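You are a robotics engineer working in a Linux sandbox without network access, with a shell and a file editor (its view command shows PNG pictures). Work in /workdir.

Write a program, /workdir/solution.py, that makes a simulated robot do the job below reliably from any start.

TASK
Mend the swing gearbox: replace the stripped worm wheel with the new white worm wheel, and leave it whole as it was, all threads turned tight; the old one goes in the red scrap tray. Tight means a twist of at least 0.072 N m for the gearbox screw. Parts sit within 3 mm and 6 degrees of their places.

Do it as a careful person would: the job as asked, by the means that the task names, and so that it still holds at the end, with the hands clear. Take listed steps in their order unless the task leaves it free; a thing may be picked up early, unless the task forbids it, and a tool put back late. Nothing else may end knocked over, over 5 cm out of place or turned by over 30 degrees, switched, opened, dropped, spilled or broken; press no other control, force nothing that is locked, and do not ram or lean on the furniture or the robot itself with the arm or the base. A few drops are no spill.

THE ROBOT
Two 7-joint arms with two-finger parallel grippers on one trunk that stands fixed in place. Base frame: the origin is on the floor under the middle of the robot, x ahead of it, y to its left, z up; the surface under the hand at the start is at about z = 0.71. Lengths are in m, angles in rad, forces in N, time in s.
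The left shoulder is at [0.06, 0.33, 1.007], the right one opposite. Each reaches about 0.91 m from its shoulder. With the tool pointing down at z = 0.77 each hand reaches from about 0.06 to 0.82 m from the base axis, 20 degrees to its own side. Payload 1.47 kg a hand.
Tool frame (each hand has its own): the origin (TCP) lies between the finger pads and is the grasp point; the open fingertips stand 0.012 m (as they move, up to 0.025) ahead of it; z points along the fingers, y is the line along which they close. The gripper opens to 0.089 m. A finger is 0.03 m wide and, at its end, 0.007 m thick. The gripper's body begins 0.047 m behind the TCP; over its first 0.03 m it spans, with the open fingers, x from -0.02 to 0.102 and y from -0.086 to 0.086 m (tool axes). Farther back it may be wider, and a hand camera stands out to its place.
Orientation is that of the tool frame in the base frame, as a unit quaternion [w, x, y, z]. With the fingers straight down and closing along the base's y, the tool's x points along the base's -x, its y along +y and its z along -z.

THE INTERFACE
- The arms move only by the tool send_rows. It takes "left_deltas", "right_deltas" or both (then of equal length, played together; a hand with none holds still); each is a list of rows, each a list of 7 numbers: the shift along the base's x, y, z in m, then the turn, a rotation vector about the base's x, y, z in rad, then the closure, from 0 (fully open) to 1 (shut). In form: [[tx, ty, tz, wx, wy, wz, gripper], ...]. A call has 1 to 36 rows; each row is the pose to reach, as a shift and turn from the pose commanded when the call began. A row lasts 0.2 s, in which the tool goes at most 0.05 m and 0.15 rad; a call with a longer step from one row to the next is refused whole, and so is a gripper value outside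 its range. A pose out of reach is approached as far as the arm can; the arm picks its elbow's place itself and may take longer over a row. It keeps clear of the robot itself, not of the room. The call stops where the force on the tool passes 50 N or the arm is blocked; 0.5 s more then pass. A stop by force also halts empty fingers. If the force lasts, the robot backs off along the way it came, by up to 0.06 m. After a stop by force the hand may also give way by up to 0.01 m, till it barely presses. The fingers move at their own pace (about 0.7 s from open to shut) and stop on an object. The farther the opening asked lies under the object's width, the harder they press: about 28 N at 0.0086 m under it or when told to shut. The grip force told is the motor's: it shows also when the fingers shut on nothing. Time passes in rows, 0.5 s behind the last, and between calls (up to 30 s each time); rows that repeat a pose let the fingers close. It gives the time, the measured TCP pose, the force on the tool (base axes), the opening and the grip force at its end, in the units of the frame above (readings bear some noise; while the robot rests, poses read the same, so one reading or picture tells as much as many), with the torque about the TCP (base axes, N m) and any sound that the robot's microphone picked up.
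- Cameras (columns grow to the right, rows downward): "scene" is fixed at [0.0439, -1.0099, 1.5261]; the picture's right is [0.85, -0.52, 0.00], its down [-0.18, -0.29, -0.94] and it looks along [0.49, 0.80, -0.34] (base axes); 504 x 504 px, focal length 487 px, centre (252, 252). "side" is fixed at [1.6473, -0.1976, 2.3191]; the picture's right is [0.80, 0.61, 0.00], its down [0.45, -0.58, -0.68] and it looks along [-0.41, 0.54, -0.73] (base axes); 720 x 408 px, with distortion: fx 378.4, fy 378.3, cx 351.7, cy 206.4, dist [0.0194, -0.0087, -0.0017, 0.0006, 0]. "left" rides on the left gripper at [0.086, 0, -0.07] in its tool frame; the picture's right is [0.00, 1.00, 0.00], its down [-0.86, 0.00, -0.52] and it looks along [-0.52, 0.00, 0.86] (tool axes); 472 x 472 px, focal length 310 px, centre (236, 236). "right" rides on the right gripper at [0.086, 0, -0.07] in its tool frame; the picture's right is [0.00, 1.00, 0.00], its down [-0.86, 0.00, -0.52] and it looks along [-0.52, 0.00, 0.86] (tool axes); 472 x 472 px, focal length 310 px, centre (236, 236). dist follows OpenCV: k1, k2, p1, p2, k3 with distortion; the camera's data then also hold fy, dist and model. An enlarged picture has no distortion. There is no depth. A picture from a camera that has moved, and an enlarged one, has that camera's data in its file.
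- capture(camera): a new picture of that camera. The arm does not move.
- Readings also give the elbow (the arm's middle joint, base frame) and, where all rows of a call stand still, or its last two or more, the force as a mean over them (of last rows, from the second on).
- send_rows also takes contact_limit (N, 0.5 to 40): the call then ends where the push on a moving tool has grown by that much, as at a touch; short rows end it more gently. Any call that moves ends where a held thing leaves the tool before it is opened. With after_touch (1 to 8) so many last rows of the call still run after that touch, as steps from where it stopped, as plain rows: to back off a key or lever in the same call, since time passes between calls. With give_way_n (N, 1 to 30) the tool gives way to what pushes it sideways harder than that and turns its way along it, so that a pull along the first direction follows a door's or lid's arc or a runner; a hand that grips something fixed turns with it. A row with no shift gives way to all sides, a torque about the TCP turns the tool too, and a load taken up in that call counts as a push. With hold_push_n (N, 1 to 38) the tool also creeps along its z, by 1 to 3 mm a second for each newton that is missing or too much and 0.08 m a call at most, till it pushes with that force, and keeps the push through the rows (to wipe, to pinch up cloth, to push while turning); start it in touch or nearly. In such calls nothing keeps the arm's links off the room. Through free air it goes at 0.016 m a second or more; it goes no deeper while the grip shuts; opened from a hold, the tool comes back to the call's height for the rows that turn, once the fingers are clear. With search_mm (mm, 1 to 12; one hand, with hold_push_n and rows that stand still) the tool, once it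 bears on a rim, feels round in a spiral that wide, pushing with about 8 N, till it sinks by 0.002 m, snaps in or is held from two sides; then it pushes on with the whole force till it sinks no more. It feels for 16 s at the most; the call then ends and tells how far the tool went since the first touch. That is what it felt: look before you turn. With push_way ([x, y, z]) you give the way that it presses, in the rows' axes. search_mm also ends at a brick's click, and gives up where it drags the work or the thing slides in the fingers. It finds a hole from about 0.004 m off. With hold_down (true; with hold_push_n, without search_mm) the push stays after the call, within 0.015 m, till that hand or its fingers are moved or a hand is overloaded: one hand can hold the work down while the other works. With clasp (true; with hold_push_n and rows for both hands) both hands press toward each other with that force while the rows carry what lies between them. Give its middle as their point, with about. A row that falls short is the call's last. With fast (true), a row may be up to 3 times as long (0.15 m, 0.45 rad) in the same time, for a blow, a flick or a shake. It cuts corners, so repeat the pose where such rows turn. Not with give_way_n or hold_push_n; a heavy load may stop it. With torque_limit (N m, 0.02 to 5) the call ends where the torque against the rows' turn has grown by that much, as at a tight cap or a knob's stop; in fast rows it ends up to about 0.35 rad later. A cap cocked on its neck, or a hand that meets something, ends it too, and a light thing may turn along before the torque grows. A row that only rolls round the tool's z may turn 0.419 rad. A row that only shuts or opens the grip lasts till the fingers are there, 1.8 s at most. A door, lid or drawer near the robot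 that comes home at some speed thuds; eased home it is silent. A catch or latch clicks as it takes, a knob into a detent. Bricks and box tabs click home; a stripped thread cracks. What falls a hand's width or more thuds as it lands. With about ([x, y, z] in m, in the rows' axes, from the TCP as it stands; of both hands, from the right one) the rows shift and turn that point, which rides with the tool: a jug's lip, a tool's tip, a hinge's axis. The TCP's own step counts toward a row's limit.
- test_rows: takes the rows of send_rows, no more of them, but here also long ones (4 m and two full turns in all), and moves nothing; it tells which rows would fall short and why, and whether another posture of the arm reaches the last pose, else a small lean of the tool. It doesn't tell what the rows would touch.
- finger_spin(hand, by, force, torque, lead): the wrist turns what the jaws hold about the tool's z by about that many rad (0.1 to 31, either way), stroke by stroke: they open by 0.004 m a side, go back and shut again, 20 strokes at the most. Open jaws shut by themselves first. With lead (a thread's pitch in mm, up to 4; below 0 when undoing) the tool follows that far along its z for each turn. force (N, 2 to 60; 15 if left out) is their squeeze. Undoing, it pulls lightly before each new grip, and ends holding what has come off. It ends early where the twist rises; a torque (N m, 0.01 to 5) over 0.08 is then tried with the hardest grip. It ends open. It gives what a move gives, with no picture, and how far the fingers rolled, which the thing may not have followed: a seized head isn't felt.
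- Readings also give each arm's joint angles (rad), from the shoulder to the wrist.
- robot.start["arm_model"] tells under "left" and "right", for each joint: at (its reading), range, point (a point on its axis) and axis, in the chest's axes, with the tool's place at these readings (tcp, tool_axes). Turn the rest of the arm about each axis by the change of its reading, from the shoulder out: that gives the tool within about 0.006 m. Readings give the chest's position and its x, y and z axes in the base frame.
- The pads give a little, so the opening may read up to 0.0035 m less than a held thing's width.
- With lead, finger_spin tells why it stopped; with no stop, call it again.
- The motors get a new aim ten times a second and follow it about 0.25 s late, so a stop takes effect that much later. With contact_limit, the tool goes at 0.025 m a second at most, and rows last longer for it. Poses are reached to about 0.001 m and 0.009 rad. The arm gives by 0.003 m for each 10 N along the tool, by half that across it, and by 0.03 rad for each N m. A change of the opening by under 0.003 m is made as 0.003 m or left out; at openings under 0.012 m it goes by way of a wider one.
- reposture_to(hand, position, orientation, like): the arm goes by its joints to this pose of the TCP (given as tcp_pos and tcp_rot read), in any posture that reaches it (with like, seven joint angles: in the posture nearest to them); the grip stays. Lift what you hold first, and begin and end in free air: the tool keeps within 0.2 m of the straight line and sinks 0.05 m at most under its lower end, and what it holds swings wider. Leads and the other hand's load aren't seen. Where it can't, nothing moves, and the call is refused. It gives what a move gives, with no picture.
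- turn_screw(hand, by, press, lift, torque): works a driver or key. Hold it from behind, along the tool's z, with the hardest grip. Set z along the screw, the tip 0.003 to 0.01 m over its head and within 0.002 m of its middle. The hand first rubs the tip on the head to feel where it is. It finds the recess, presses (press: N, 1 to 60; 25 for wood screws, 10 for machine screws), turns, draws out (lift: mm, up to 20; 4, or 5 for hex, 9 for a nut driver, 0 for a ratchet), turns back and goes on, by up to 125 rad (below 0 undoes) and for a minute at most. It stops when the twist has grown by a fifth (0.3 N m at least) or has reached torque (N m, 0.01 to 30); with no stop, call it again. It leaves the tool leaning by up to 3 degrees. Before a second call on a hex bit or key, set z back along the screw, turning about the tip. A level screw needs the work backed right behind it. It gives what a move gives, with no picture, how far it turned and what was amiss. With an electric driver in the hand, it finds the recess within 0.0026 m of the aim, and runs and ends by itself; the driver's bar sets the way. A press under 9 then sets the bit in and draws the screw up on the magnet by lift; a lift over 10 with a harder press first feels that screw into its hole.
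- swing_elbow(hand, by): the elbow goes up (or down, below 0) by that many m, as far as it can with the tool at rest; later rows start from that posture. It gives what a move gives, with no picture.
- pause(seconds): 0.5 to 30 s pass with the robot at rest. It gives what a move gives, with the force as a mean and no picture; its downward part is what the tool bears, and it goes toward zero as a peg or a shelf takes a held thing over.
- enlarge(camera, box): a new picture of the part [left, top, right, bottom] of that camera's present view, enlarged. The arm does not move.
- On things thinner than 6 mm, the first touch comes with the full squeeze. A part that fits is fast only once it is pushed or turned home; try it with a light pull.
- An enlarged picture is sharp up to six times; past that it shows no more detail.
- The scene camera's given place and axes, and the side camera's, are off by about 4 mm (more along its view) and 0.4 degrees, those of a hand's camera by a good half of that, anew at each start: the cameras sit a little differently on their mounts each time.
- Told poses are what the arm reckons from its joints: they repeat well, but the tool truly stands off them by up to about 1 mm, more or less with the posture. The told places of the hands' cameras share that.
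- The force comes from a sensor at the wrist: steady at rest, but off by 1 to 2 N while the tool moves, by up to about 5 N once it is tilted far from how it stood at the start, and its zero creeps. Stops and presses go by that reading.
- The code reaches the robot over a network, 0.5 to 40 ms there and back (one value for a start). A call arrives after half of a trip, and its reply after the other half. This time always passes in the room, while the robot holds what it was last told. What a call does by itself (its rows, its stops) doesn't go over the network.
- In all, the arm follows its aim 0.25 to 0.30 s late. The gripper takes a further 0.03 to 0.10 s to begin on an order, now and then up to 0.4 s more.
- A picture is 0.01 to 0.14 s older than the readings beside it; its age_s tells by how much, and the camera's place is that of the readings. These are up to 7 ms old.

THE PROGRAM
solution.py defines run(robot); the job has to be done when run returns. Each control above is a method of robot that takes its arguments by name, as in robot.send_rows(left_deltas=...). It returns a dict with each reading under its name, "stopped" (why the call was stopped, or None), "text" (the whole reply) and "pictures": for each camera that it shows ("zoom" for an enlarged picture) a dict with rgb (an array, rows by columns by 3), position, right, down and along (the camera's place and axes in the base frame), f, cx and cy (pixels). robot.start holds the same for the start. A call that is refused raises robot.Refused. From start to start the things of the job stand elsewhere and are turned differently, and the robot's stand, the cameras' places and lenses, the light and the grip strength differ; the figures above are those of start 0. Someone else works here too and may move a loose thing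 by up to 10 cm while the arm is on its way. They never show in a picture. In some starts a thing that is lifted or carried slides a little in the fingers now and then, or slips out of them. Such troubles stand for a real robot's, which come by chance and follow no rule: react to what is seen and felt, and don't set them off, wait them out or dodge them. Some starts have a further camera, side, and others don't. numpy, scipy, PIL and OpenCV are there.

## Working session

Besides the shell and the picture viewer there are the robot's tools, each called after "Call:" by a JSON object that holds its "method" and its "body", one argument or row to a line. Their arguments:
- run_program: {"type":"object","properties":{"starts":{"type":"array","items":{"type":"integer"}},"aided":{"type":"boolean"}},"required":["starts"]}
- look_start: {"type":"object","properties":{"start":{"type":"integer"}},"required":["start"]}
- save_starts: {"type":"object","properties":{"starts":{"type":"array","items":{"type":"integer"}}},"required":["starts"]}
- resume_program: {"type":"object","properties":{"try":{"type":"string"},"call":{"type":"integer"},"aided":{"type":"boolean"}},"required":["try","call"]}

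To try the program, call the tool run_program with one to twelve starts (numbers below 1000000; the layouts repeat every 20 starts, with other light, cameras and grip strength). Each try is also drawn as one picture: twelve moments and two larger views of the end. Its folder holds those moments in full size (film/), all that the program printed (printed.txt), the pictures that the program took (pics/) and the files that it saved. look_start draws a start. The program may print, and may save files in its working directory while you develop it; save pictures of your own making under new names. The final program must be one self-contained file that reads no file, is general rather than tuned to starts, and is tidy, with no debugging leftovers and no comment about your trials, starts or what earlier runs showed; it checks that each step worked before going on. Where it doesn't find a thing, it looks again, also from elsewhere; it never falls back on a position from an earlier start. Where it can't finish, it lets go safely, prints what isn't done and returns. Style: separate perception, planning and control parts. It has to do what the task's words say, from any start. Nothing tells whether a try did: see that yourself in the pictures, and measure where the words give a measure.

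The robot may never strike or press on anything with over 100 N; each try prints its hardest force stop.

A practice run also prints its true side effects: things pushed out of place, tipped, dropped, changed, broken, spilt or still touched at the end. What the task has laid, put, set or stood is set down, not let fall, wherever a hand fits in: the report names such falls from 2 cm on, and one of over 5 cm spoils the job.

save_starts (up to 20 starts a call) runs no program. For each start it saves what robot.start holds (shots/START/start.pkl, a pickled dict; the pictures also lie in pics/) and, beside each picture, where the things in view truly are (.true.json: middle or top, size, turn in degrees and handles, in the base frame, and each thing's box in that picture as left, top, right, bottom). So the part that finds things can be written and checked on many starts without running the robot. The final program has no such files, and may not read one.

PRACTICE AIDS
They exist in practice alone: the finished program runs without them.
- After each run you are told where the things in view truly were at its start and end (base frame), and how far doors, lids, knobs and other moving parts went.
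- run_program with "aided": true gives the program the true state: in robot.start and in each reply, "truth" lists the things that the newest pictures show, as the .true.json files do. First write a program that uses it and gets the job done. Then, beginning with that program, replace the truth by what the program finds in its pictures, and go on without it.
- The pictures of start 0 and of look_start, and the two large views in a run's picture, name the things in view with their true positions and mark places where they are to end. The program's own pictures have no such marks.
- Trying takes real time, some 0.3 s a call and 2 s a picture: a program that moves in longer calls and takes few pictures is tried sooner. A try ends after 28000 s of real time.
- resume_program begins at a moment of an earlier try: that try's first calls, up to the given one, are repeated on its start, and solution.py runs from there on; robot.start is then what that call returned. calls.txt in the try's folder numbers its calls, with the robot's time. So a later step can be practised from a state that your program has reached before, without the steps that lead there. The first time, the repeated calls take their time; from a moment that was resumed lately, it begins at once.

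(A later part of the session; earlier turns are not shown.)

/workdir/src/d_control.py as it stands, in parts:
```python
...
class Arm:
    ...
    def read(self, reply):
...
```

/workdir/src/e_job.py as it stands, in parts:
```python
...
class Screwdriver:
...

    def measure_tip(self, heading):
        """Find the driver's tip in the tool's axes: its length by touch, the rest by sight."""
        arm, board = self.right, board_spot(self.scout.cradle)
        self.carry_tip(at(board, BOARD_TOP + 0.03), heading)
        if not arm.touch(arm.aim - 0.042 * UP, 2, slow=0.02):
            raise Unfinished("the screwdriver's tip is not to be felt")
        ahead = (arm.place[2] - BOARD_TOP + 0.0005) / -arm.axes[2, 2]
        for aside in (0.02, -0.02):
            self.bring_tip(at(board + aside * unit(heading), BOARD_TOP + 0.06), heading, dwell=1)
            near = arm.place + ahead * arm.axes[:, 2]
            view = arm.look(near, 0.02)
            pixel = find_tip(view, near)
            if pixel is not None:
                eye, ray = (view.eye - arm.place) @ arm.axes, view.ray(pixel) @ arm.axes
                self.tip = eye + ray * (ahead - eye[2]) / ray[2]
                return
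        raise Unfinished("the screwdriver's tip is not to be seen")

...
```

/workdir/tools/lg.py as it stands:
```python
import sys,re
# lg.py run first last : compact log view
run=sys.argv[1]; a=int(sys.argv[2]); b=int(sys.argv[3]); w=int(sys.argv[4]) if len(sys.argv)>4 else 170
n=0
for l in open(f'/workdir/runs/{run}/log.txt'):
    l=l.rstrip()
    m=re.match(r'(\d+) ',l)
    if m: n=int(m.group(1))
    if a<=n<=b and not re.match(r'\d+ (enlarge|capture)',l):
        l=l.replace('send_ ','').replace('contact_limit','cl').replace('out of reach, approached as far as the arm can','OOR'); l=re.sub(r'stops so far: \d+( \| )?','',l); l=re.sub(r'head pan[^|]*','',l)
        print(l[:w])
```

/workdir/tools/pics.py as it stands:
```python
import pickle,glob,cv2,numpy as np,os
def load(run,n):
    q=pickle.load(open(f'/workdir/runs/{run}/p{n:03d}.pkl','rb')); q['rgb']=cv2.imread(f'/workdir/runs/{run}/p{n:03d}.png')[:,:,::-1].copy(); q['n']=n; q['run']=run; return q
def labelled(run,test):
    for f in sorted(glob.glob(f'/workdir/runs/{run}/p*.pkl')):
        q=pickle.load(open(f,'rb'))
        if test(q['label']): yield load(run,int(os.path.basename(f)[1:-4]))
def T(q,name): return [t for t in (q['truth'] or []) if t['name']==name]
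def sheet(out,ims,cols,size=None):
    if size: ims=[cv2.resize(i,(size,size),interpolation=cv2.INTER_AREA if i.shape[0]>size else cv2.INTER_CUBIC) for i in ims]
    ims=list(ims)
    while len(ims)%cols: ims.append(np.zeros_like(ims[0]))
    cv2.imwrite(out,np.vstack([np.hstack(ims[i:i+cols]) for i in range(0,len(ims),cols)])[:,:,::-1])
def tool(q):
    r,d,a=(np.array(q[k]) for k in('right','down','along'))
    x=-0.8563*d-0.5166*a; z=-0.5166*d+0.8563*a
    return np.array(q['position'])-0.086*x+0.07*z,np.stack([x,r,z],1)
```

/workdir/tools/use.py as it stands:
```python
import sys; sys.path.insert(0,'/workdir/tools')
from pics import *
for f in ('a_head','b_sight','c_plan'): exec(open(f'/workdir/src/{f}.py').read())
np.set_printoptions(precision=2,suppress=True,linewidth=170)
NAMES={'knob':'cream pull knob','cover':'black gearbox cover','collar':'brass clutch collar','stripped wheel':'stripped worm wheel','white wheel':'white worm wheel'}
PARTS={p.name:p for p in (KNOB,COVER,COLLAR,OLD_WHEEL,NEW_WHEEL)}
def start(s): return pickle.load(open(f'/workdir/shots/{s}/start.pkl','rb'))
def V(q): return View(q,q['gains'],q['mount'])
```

```bash
cd /workdir && python tools/lg.py 033_start153 448 492 330 | grep -v "^>>" | cut -c1-330 | head -70; grep -h "measure_tip\|## tighten" runs/033_start15[1-7]/log.txt | grep "##" | tr '\n' ' ' | sed 's/## //g; s/measure_tip//g' | cut -c1-3000
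```

```text
448 1014 r 0.4893 -0.1675 0.9528 h2.172 F 0.1 -0.6 -0.1 Tz -0.01 o 0.0335 J 0.5 -0.0 -1.81 n=3
## truth blue screwdriver [0.486, -0.164, 0.877] 129.0 86
## find_tip [252 239]
## measure_tip [ 0.0011 -0.0004 0.1794]
450 1015 r 0.4897 -0.167 1.0133 h2.172 F 0.6 -0.1 0.2 Tz -0.01 o 0.0335 J 0.5 -0.0 -1.81 n=2
451 1016 r 0.4205 0.0182 1.0141 h2.172 F 0.0 -0.5 -0.3 Tz -0.01 o 0.0335 J 0.6 -0.0 -1.4 n=5
452 1017 r 0.4201 0.0178 0.9899 h2.172 F -0.1 -0.6 0.1 Tz -0.01 o 0.0335 J 0.6 -0.0 -1.4 n=2
## truth blue screwdriver [0.417, 0.022, 0.914] 128.0 86
## find_part [(([0.4198, 0.0189, 0.7806]), 1.236908197402954)]
454 1018 r 0.4207 0.0186 0.9659 h2.172 F -0.5 0.0 0.6 Tz -0.01 o 0.0335 J 0.6 -0.0 -1.39 n=1
455 1040 turn_ r 0.4103 0.0205 0.9567 h0.558 F 0.2 0.0 1.0 Tz 0.0 o 0.0335 J 0.7 -0.1 0.28 by=60 press=10 lift=4 torque=0.12 turned: 0.855 | stopped: the bit has left its recess
456 1040 r 0.4156 0.0167 0.9769 h0.557 F -0.5 -0.4 -0.5 Tz -0.01 o 0.0335 J 0.7 -0.0 0.23 n=1
## tighten False
457 1042 r 0.4173 0.0168 1.0136 h0.557 F -0.2 0.1 -0.5 Tz -0.01 o 0.0335 J 0.6 -0.0 0.22 n=1
458 1045 r 0.5017 -0.1858 1.0136 h2.165 F -0.1 -0.1 -0.5 Tz -0.01 o 0.0335 J 0.4 0.0 -1.85 n=12
459 1046 r 0.5021 -0.185 0.9264 h2.163 F 0.0 -0.1 -0.8 Tz -0.01 o 0.0335 J 0.4 0.0 -1.85 n=4
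460 1049 r 0.5019 -0.185 0.8965 h2.163 F -0.5 0.2 0.3 Tz -0.01 o 0.0335 J 0.4 0.0 -1.85 n=14 cl=2 stopped in row 8 (right hand): touch
461 1050 r 0.4908 -0.1681 0.9574 h2.172 F -0.1 -0.2 -1.0 Tz -0.01 o 0.0335 J 0.4 0.0 -1.81 n=3
## truth blue screwdriver [0.487, -0.163, 0.881] 130.0 86
## find_tip [258 225]
## measure_tip [ 0.0038 -0.0002 0.1794]
463 1052 r 0.4911 -0.1676 1.0143 h2.172 F -0.3 0.0 -0.8 Tz -0.01 o 0.0335 J 0.4 -0.0 -1.81 n=2
464 1054 r 0.4231 0.0151 1.0151 h2.172 F -0.2 0.0 -0.5 Tz -0.01 o 0.0335 J 0.6 -0.0 -1.4 n=5
465 1056 r 0.4226 0.016 0.9898 h2.172 F 0.0 -0.3 -0.6 Tz -0.01 o 0.0335 J 0.6 -0.0 -1.4 n=2
## truth blue screwdriver [0.419, 0.021, 0.914] 130.0 86
## find_part [(([0.42 , 0.0191, 0.7806]), 1.204197883605957)]
467 1056 r 0.4224 0.0165 0.9654 h2.172 F 0.2 0.2 0.0 Tz -0.01 o 0.0335 J 0.6 -0.0 -1.4 n=1
468 1069 turn_ r 0.4135 0.0142 0.9545 h0.749 F 0.5 -0.1 0.3 Tz -0.01 o 0.0335 J 0.6 -0.1 0.08 by=60 press=10 lift=4 torque=0.12 turned: 0.908 | stopped: the bit has left its recess
469 1069 r 0.4232 0.0118 0.9739 h0.745 F -0.4 -0.4 -0.6 Tz -0.01 o 0.0335 J 0.6 -0.0 0.02 n=1
## tighten False
470 1070 r 0.423 0.0116 1.0145 h0.745 F 0.2 0.0 -0.8 Tz -0.01 o 0.0335 J 0.6 -0.0 0.02 n=1
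471 1073 r 0.5035 -0.1874 1.0137 h2.163 F -0.4 -0.1 -0.7 Tz -0.01 o 0.0335 J 0.4 -0.0 -1.85 n=11
472 1074 r 0.5036 -0.1869 0.9271 h2.172 F -0.4 -0.4 -0.7 Tz 0.0 o 0.0335 J 0.4 0.0 -1.86 n=4
473 1077 r 0.5038 -0.1871 0.8964 h2.172 F 0.0 0.1 1.1 Tz -0.01 o 0.0335 J 0.4 0.0 -1.86 n=14 cl=2 stopped in row 9 (right hand): touch
474 1078 r 0.4924 -0.1706 0.9571 h2.172 F 0.2 -0.1 -0.5 Tz -0.01 o 0.0335 J 0.4 -0.0 -1.81 n=3
## truth blue screwdriver [0.489, -0.166, 0.881] 129.0 85
## find_tip [253 215]
## measure_tip [0.0049 0.0004 0.1793]
476 1079 r 0.4924 -0.1709 1.0141 h2.172 F 0.2 -0.3 -0.8 Tz -0.01 o 0.0335 J 0.4 -0.0 -1.81 n=2
477 1081 r 0.4216 0.0151 1.0133 h2.168 F 0.0 0.1 -1.2 Tz 0.0 o 0.0335 J 0.6 -0.0 -1.4 n=5
478 1082 r 0.423 0.0133 0.9897 h2.165 F -0.1 -0.3 -0.7 Tz -0.01 o 0.0335 J 0.6 -0.0 -1.4 n=2
## truth blue screwdriver [0.419, 0.019, 0.914] 124.0 85
## find_part [(([0.4196, 0.0189, 0.7806]), 1.2379095554351807)]
480 1083 r 0.4225 0.0151 0.9664 h2.165 F 0.1 -0.4 -0.6 Tz -0.01 o 0.0335 J 0.6 -0.0 -1.39 n=1
481 1083 r 0.4222 0.0149 0.9654 h2.165 F 0.1 -0.4 -0.6 Tz 0.0 o 0.0335 J 0.6 -0.0 -1.39 n=1
482 1095 turn_ r 0.414 0.0126 0.9547 h1.018 F 0.1 0.0 0.1 Tz -0.01 o 0.0335 J 0.6 -0.1 -0.19 by=60 press=10 lift=4 torque=0.12 turned: 0.628 | stopped: the bit has left its recess
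483 1096 r 0.4245 0.0105 0.9746 h1.015 F -0.1 -0.5 -1.1 Tz -0.01 o 0.0335 J 0.6 -0.0 -0.25 n=1
## tighten False
## TROUBLE a screw could not be turned tight
## truth blue screwdriver [0.427, 0.016, 0.898] 64.0 85
486 1097 l 0.3296 0.4502 1.0004 h0.417 F 0.3 -0.1 0.8 Tz 0.03 o 0.06 J -0.4 -0.0 0.01 n=3
487 1098 r 0.4248 0.0106 0.9751 h1.015 F 0.0 -0.3 -1.1 Tz 0.0 o 0.0335 J 0.6 -0.0 -0.25 n=3
488 1099 r 0.4251 0.0103 1.0134 h1.015 F -0.2 0.0 -0.6 Tz -0.01 o 0.0335 J 0.6 -0.0 -0.26 n=1
489 1103 r 0.4476 -0.0043 1.06 h-1.571 F 0.3 -0.3 -1.0 Tz -0.01 o 0.0335 J 0.6 -0.0 2.28 n=19
490 1106 l 0.4471 0.256 1.0202 h1.574 F 0.7 -0.2 0.8 Tz 0.01 o 0.06 J -0.5 0.2 1.58 n=9
491 1108 l 0.4478 0.1561 0.9998 h2.677 F -0.5 -0.6 0.9 Tz -0.05 o 0.06 J -0.4 1.4 0.63 n=12
492 1110 l 0.4468 0.0559 1.0 h0.000 F -0.3 0.2 0.6 Tz -0.07 o 0.06 J -0.3 1.6 0.62 n=3
 [0.0019 0.0005 0.1788] tighten True  [ 0.0015 -0.0003 0.179 ] tighten True  [0.0009 0.0002 0.1789] tighten True  [-0.0003 -0.0005 0.1791] tighten True  [-0.0007 -0.0004 0.179 ] tighten True  [-0.0014 -0.0004 0.1791] tighten True  [ 0.0011 -0.0004 0.1794] tighten False  [ 0.0038 -0.0002 0.1794] tighten False  [0.0049 0.0004 0.1793] tighten False  [ 0.0016 -0.0003 0.1796] tighten True  [ 0.0007 -0.0003 0.1794] tighten True  [-0.0003 -0.0002 0.1795] tighten True  [ 0.0022 -0.0003 0.1791] tighten True  [ 0.0021 -0.0002 0.1793] tighten True  [0.0011 0.0004 0.1795] tighten True  [ 0.0002 -0.0001 0.1789] tighten True  [-0.0002 0.0002 0.1791] tighten True  [-0.0004 -0.0002 0.1791] tighten True  [-0.0002 0.0005 0.1792] tighten True  [-0.0005 0.0008 0.1792] tighten True  [0.0002 0.0005 0.1793] tighten True  [-0.0017 0.0011 0.1786] tighten False  [0.0026 0.0016 0.1783] tighten False  [0.0032 0.0009 0.1783] tighten False  [0.0003 0.0007 0.1795] tighten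 True  [0.0002 0.0005 0.1798] tighten True  [0.0002 0.0005 0.1797] tighten True 
```

```bash
cd /workdir && for s in 033_start151 033_start152 033_start153 033_start154 033_start155 033_start156 033_start157 033_start158 033_start159 033_start161 033_start147 033_start148 034_start162 034_start163 034_start164 034_start165 034_start166 034_start169 030_start140 030_start150; do echo $s $(grep -m2 "## find_driver" runs/$s/log.txt | tail -1 | cut -c16-100) $(grep -m1 "## find_pattern" runs/$s/log.txt | cut -c17-45); done
```

```text
033_start151 Driver(butt=([ 0.467 , -0.2344]), direction=-1.576647420009303) [ 0.3972 -0.1377] -2.3760 sc
033_start152 Driver(butt=([ 0.5641, -0.1915]), direction=-1.594015883484887) [ 0.6092 -0.1082] 1.5156 sc [
033_start153 Driver(butt=([ 0.4672, -0.0839]), direction=-1.5824381160506598) [0.4602 0.0021] 1.8269 sc [1.
033_start154 Driver(butt=([ 0.4668, -0.2359]), direction=-1.5830407432580615) [ 0.4638 -0.147 ] 1.5329 sc [
033_start155 Driver(butt=([ 0.5172, -0.135 ]), direction=-1.5792306433355459) [ 0.5303 -0.0503] 1.5409 sc [
033_start156 Driver(butt=([ 0.567 , -0.1352]), direction=-1.575320683266375) [ 0.5729 -0.0518] 1.6824 sc [
033_start157 Driver(butt=([ 0.5175, -0.185 ]), direction=-1.578660368536944) [ 0.4096 -0.0366] -2.8335 sc
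033_start158 Driver(butt=([ 0.4588, -0.1405]), direction=-1.5419039813848847) [ 0.3483 -0.04 ] 2.4006 sc [0
033_start159 Driver(butt=([ 0.466 , -0.1343]), direction=-1.5682794188687565) [ 0.4592 -0.0534] 1.4313 sc [
033_start161 Driver(butt=([ 0.6078, -0.0817]), direction=-1.5405557299843924) [ 0.6638 -0.0028] 1.5752 sc [
033_start147 Driver(butt=([ 0.5679, -0.1344]), direction=-1.5800697277740345) [ 0.4992 -0.0506] 1.6136 sc [
033_start148 Driver(butt=([ 0.4617, -0.1917]), direction=-1.5581898822509868) [ 0.4972 -0.0785] 2.4075 sc [
034_start162 Driver(butt=([ 0.5664, -0.1357]), direction=-1.5818344357835474) [ 0.5238 -0.0438] 1.5453 sc [
034_start163 Driver(butt=([ 0.5651, -0.2355]), direction=-1.583926009557234) [ 0.4642 -0.1436] 1.6876 sc [
034_start164 Driver(butt=([ 0.4666, -0.1841]), direction=-1.571433780928551) [ 0.4639 -0.101 ] 1.4575 sc [
034_start165 Driver(butt=([ 0.5656, -0.0981]), direction=-1.6148231001330957) [ 0.5311 -0.003 ] 1.4791 sc [
034_start166 Driver(butt=([ 0.4678, -0.1848]), direction=-1.5791723692322) [ 0.5032 -0.1081] 1.5514 sc [
034_start169 Driver(butt=([ 0.5168, -0.1841]), direction=-1.571232773432049) [ 0.4721 -0.0922] 1.5053 sc [
030_start140 Driver(butt=([ 0.4677, -0.238 ]), direction=-1.5854908534287842) [ 0.4989 -0.1521] 1.6012 sc [
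030_start150 Driver(butt=([ 0.4655, -0.135 ]), direction=-1.5759277597944783) [ 0.4664 -0.0584] 1.5401 sc [
```

```bash
cd /workdir && for s in 151 152 153 154 155 156 157; do echo == $s $(grep "## spin" runs/033_start$s/log.txt | tail -1); grep " turn_" runs/033_start$s/log.txt | sed 's/by=60 press=10 lift=4 torque=0.12//' | cut -c1-230; done; grep -n "STEP 19" runs/033_start153/log.txt runs/033_start157/log.txt
```

```text
== 151 ## spin ((2, -1, 8), {0: 0.4, 1: 0.3, 2: 0.3})
457 1052 turn_ r 0.3944 -0.0953 0.9549 h-0.540 F 0.7 -0.2 -1.1 Tz 0.0 o 0.0337 J -0.2 0.2 0.99  turned: 0.89 | stopped: the twist has grown
475 1097 turn_ r 0.3538 -0.1372 0.9553 h-0.959 F 1.2 0.1 -1.4 Tz 0.0 o 0.0337 J -0.3 0.4 1.17  turned: 2.478 | stopped: the twist has grown
493 1142 turn_ r 0.3943 -0.1816 0.9549 h-0.443 F 0.5 -0.5 -0.8 Tz 0.0 o 0.0337 J -0.2 0.3 0.65  turned: 1.676 | stopped: the twist has grown
== 152 ## spin ((2, -1, 8), {0: 0.3, 1: 0.3, 2: 0.2})
460 1062 turn_ r 0.5769 -0.0743 0.956 h-1.277 F -1.4 -1.5 1.4 Tz -0.03 o 0.0337 J 0.7 0.1 1.66  turned: 1.396 | stopped: the twist has grown
478 1108 turn_ r 0.5722 -0.132 0.9559 h-1.208 F 0.0 -0.5 0.8 Tz 0.0 o 0.0337 J 0.6 0.1 1.54  turned: 1.396 | stopped: the twist has grown
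495 1157 turn_ r 0.6348 -0.1387 0.956 h-1.274 F -0.2 -0.7 1.3 Tz 0.0 o 0.0337 J 0.6 0.2 1.49  turned: 0.052 | stopped: the twist has grown
== 153 ## spin ((2, -1, 8), {0: 0.3, 1: 0.2, 2: 0.3})
455 1040 turn_ r 0.4103 0.0205 0.9567 h0.558 F 0.2 0.0 1.0 Tz 0.0 o 0.0335 J 0.7 -0.1 0.28  turned: 0.855 | stopped: the bit has left its recess
468 1069 turn_ r 0.4135 0.0142 0.9545 h0.749 F 0.5 -0.1 0.3 Tz -0.01 o 0.0335 J 0.6 -0.1 0.08  turned: 0.908 | stopped: the bit has left its recess
482 1095 turn_ r 0.414 0.0126 0.9547 h1.018 F 0.1 0.0 0.1 Tz -0.01 o 0.0335 J 0.6 -0.1 -0.19  turned: 0.628 | stopped: the bit has left its recess
548 1236 turn_ r 0.4192 0.0194 0.956 h0.387 F -0.3 -0.2 0.4 Tz 0.0 o 0.0335 J 0.7 -0.0 0.4  turned: 0.07 | stopped: the twist has grown
566 1280 turn_ r 0.4352 -0.0415 0.9561 h-0.988 F -0.2 -0.1 1.0 Tz 0.01 o 0.0335 J 0.6 0.0 1.63  turned: 1.868 | stopped: the twist has grown
586 1329 turn_ r 0.4949 -0.0257 0.9561 h-1.022 F -0.1 0.1 1.0 Tz 0.0 o 0.0335 J 0.7 0.0 1.6  turned: 1.868 | stopped: the twist has grown
== 154 ## spin ((2, -1, 8), {0: 0.3, 1: 0.3, 2: 0.1})
454 1046 turn_ r 0.4307 -0.117 0.956 h-1.307 F 0.1 0.2 -0.2 Tz -0.01 o 0.0336 J 0.2 0.1 1.77  turned: 1.92 | stopped: the twist has grown
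472 1094 turn_ r 0.428 -0.1744 0.956 h-1.274 F 0.1 0.2 -0.3 Tz -0.01 o 0.0336 J 0.1 0.1 1.6  turned: 1.606 | stopped: the twist has grown
490 1142 turn_ r 0.4906 -0.1779 0.9561 h-1.371 F -0.2 -0.6 0.1 Tz -0.01 o 0.0336 J 0.3 0.0 1.7  turned: 1.85 | stopped: the twist has grown
== 155 ## spin ((2, -1, 8), {0: 0.5, 1: 0.0, 2: 0.2})
451 1056 turn_ r 0.5011 -0.02 0.9556 h-1.255 F 0.2 0.3 0.5 Tz 0.02 o 0.0336 J 0.7 0.0 1.84  turned: 1.85 | stopped: the twist has grown
469 1104 turn_ r 0.5002 -0.0811 0.9558 h-1.338 F 0.0 0.2 1.1 Tz 0.02 o 0.0336 J 0.6 0.0 1.84  turned: 1.92 | stopped: the twist has grown
487 1150 turn_ r 0.5617 -0.0828 0.9557 h-1.391 F 0.0 -0.1 1.3 Tz 0.01 o 0.0336 J 0.7 0.1 1.78  turned: 1.972 | stopped: the twist has grown
== 156 ## spin ((2, -1, 8), {0: 0.3, 1: 0.4, 2: 0.5})
491 1109 turn_ r 0.5399 -0.0268 0.956 h-0.977 F -1.0 -0.5 0.9 Tz 0.01 o 0.0336 J 0.7 0.1 1.5  turned: 1.396 | stopped: the twist has grown
509 1153 turn_ r 0.5465 -0.0866 0.9561 h-0.993 F -0.7 -0.3 1.0 Tz 0.0 o 0.0336 J 0.6 0.0 1.43  turned: 1.169 | stopped: the twist has grown
526 1197 turn_ r 0.607 -0.0813 0.9561 h-1.119 F -1.0 -0.1 0.9 Tz 0.01 o 0.0336 J 0.7 0.1 1.46  turned: 1.169 | stopped: the twist has grown
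== 157 ## spin ((2, -1, 8), {0: 0.8, 1: 0.2, 2: 0.5})
478 1078 turn_ r 0.3712 -0.0136 0.9554 h-1.172 F -0.6 0.2 0.5 Tz 0.04 o 0.0332 J 0.2 0.0 1.93  turned: 2.234 | stopped: the bit has left its recess
491 1108 turn_ r 0.3665 -0.0204 0.9551 h1.036 F -0.7 0.0 0.3 Tz 0.04 o 0.0332 J 0.3 0.1 -0.28  turned: 0.89 | stopped: the bit has left its recess
504 1138 turn_ r 0.3655 -0.0156 0.9548 h0.016 F -0.5 -0.2 -0.6 Tz 0.04 o 0.0332 J 0.3 0.0 0.75  turned: 0.855 | stopped: the bit has left its recess
570 1286 turn_ r 0.3705 -0.0187 0.9559 h-0.887 F -0.9 0.1 1.2 Tz 0.03 o 0.0336 J 0.2 0.1 1.61  turned: 1.344 | stopped: the twist has grown
589 1336 turn_ r 0.3907 -0.0749 0.956 h-0.992 F -0.9 0.0 0.7 Tz 0.02 o 0.0336 J 0.1 0.1 1.55  turned: 1.693 | stopped: the twist has grown
608 1382 turn_ r 0.4481 -0.0563 0.956 h-0.960 F -0.7 -0.1 1.3 Tz 0.03 o 0.0336 J 0.3 -0.0 1.58  turned: 1.606 | stopped: the twist has grown
runs/033_start153/log.txt:915:## STEP 19 after call 420
runs/033_start157/log.txt:967:## STEP 19 after call 442
```

```bash
cd /workdir && ls shots | head -30 | tr '\n' ' '; python - <<'E'
exec(open('/workdir/tools/use.py').read())
ims=[start(s)['pictures']['scene']['rgb'] for s in (0,1,3,7,8,11,14,17)]
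sheet('tmp/g.png',ims,4)
E
```

```text
0 1 10 11 12 13 14 15 16 17 18 19 2 3 4 5 6 7 8 9 
```

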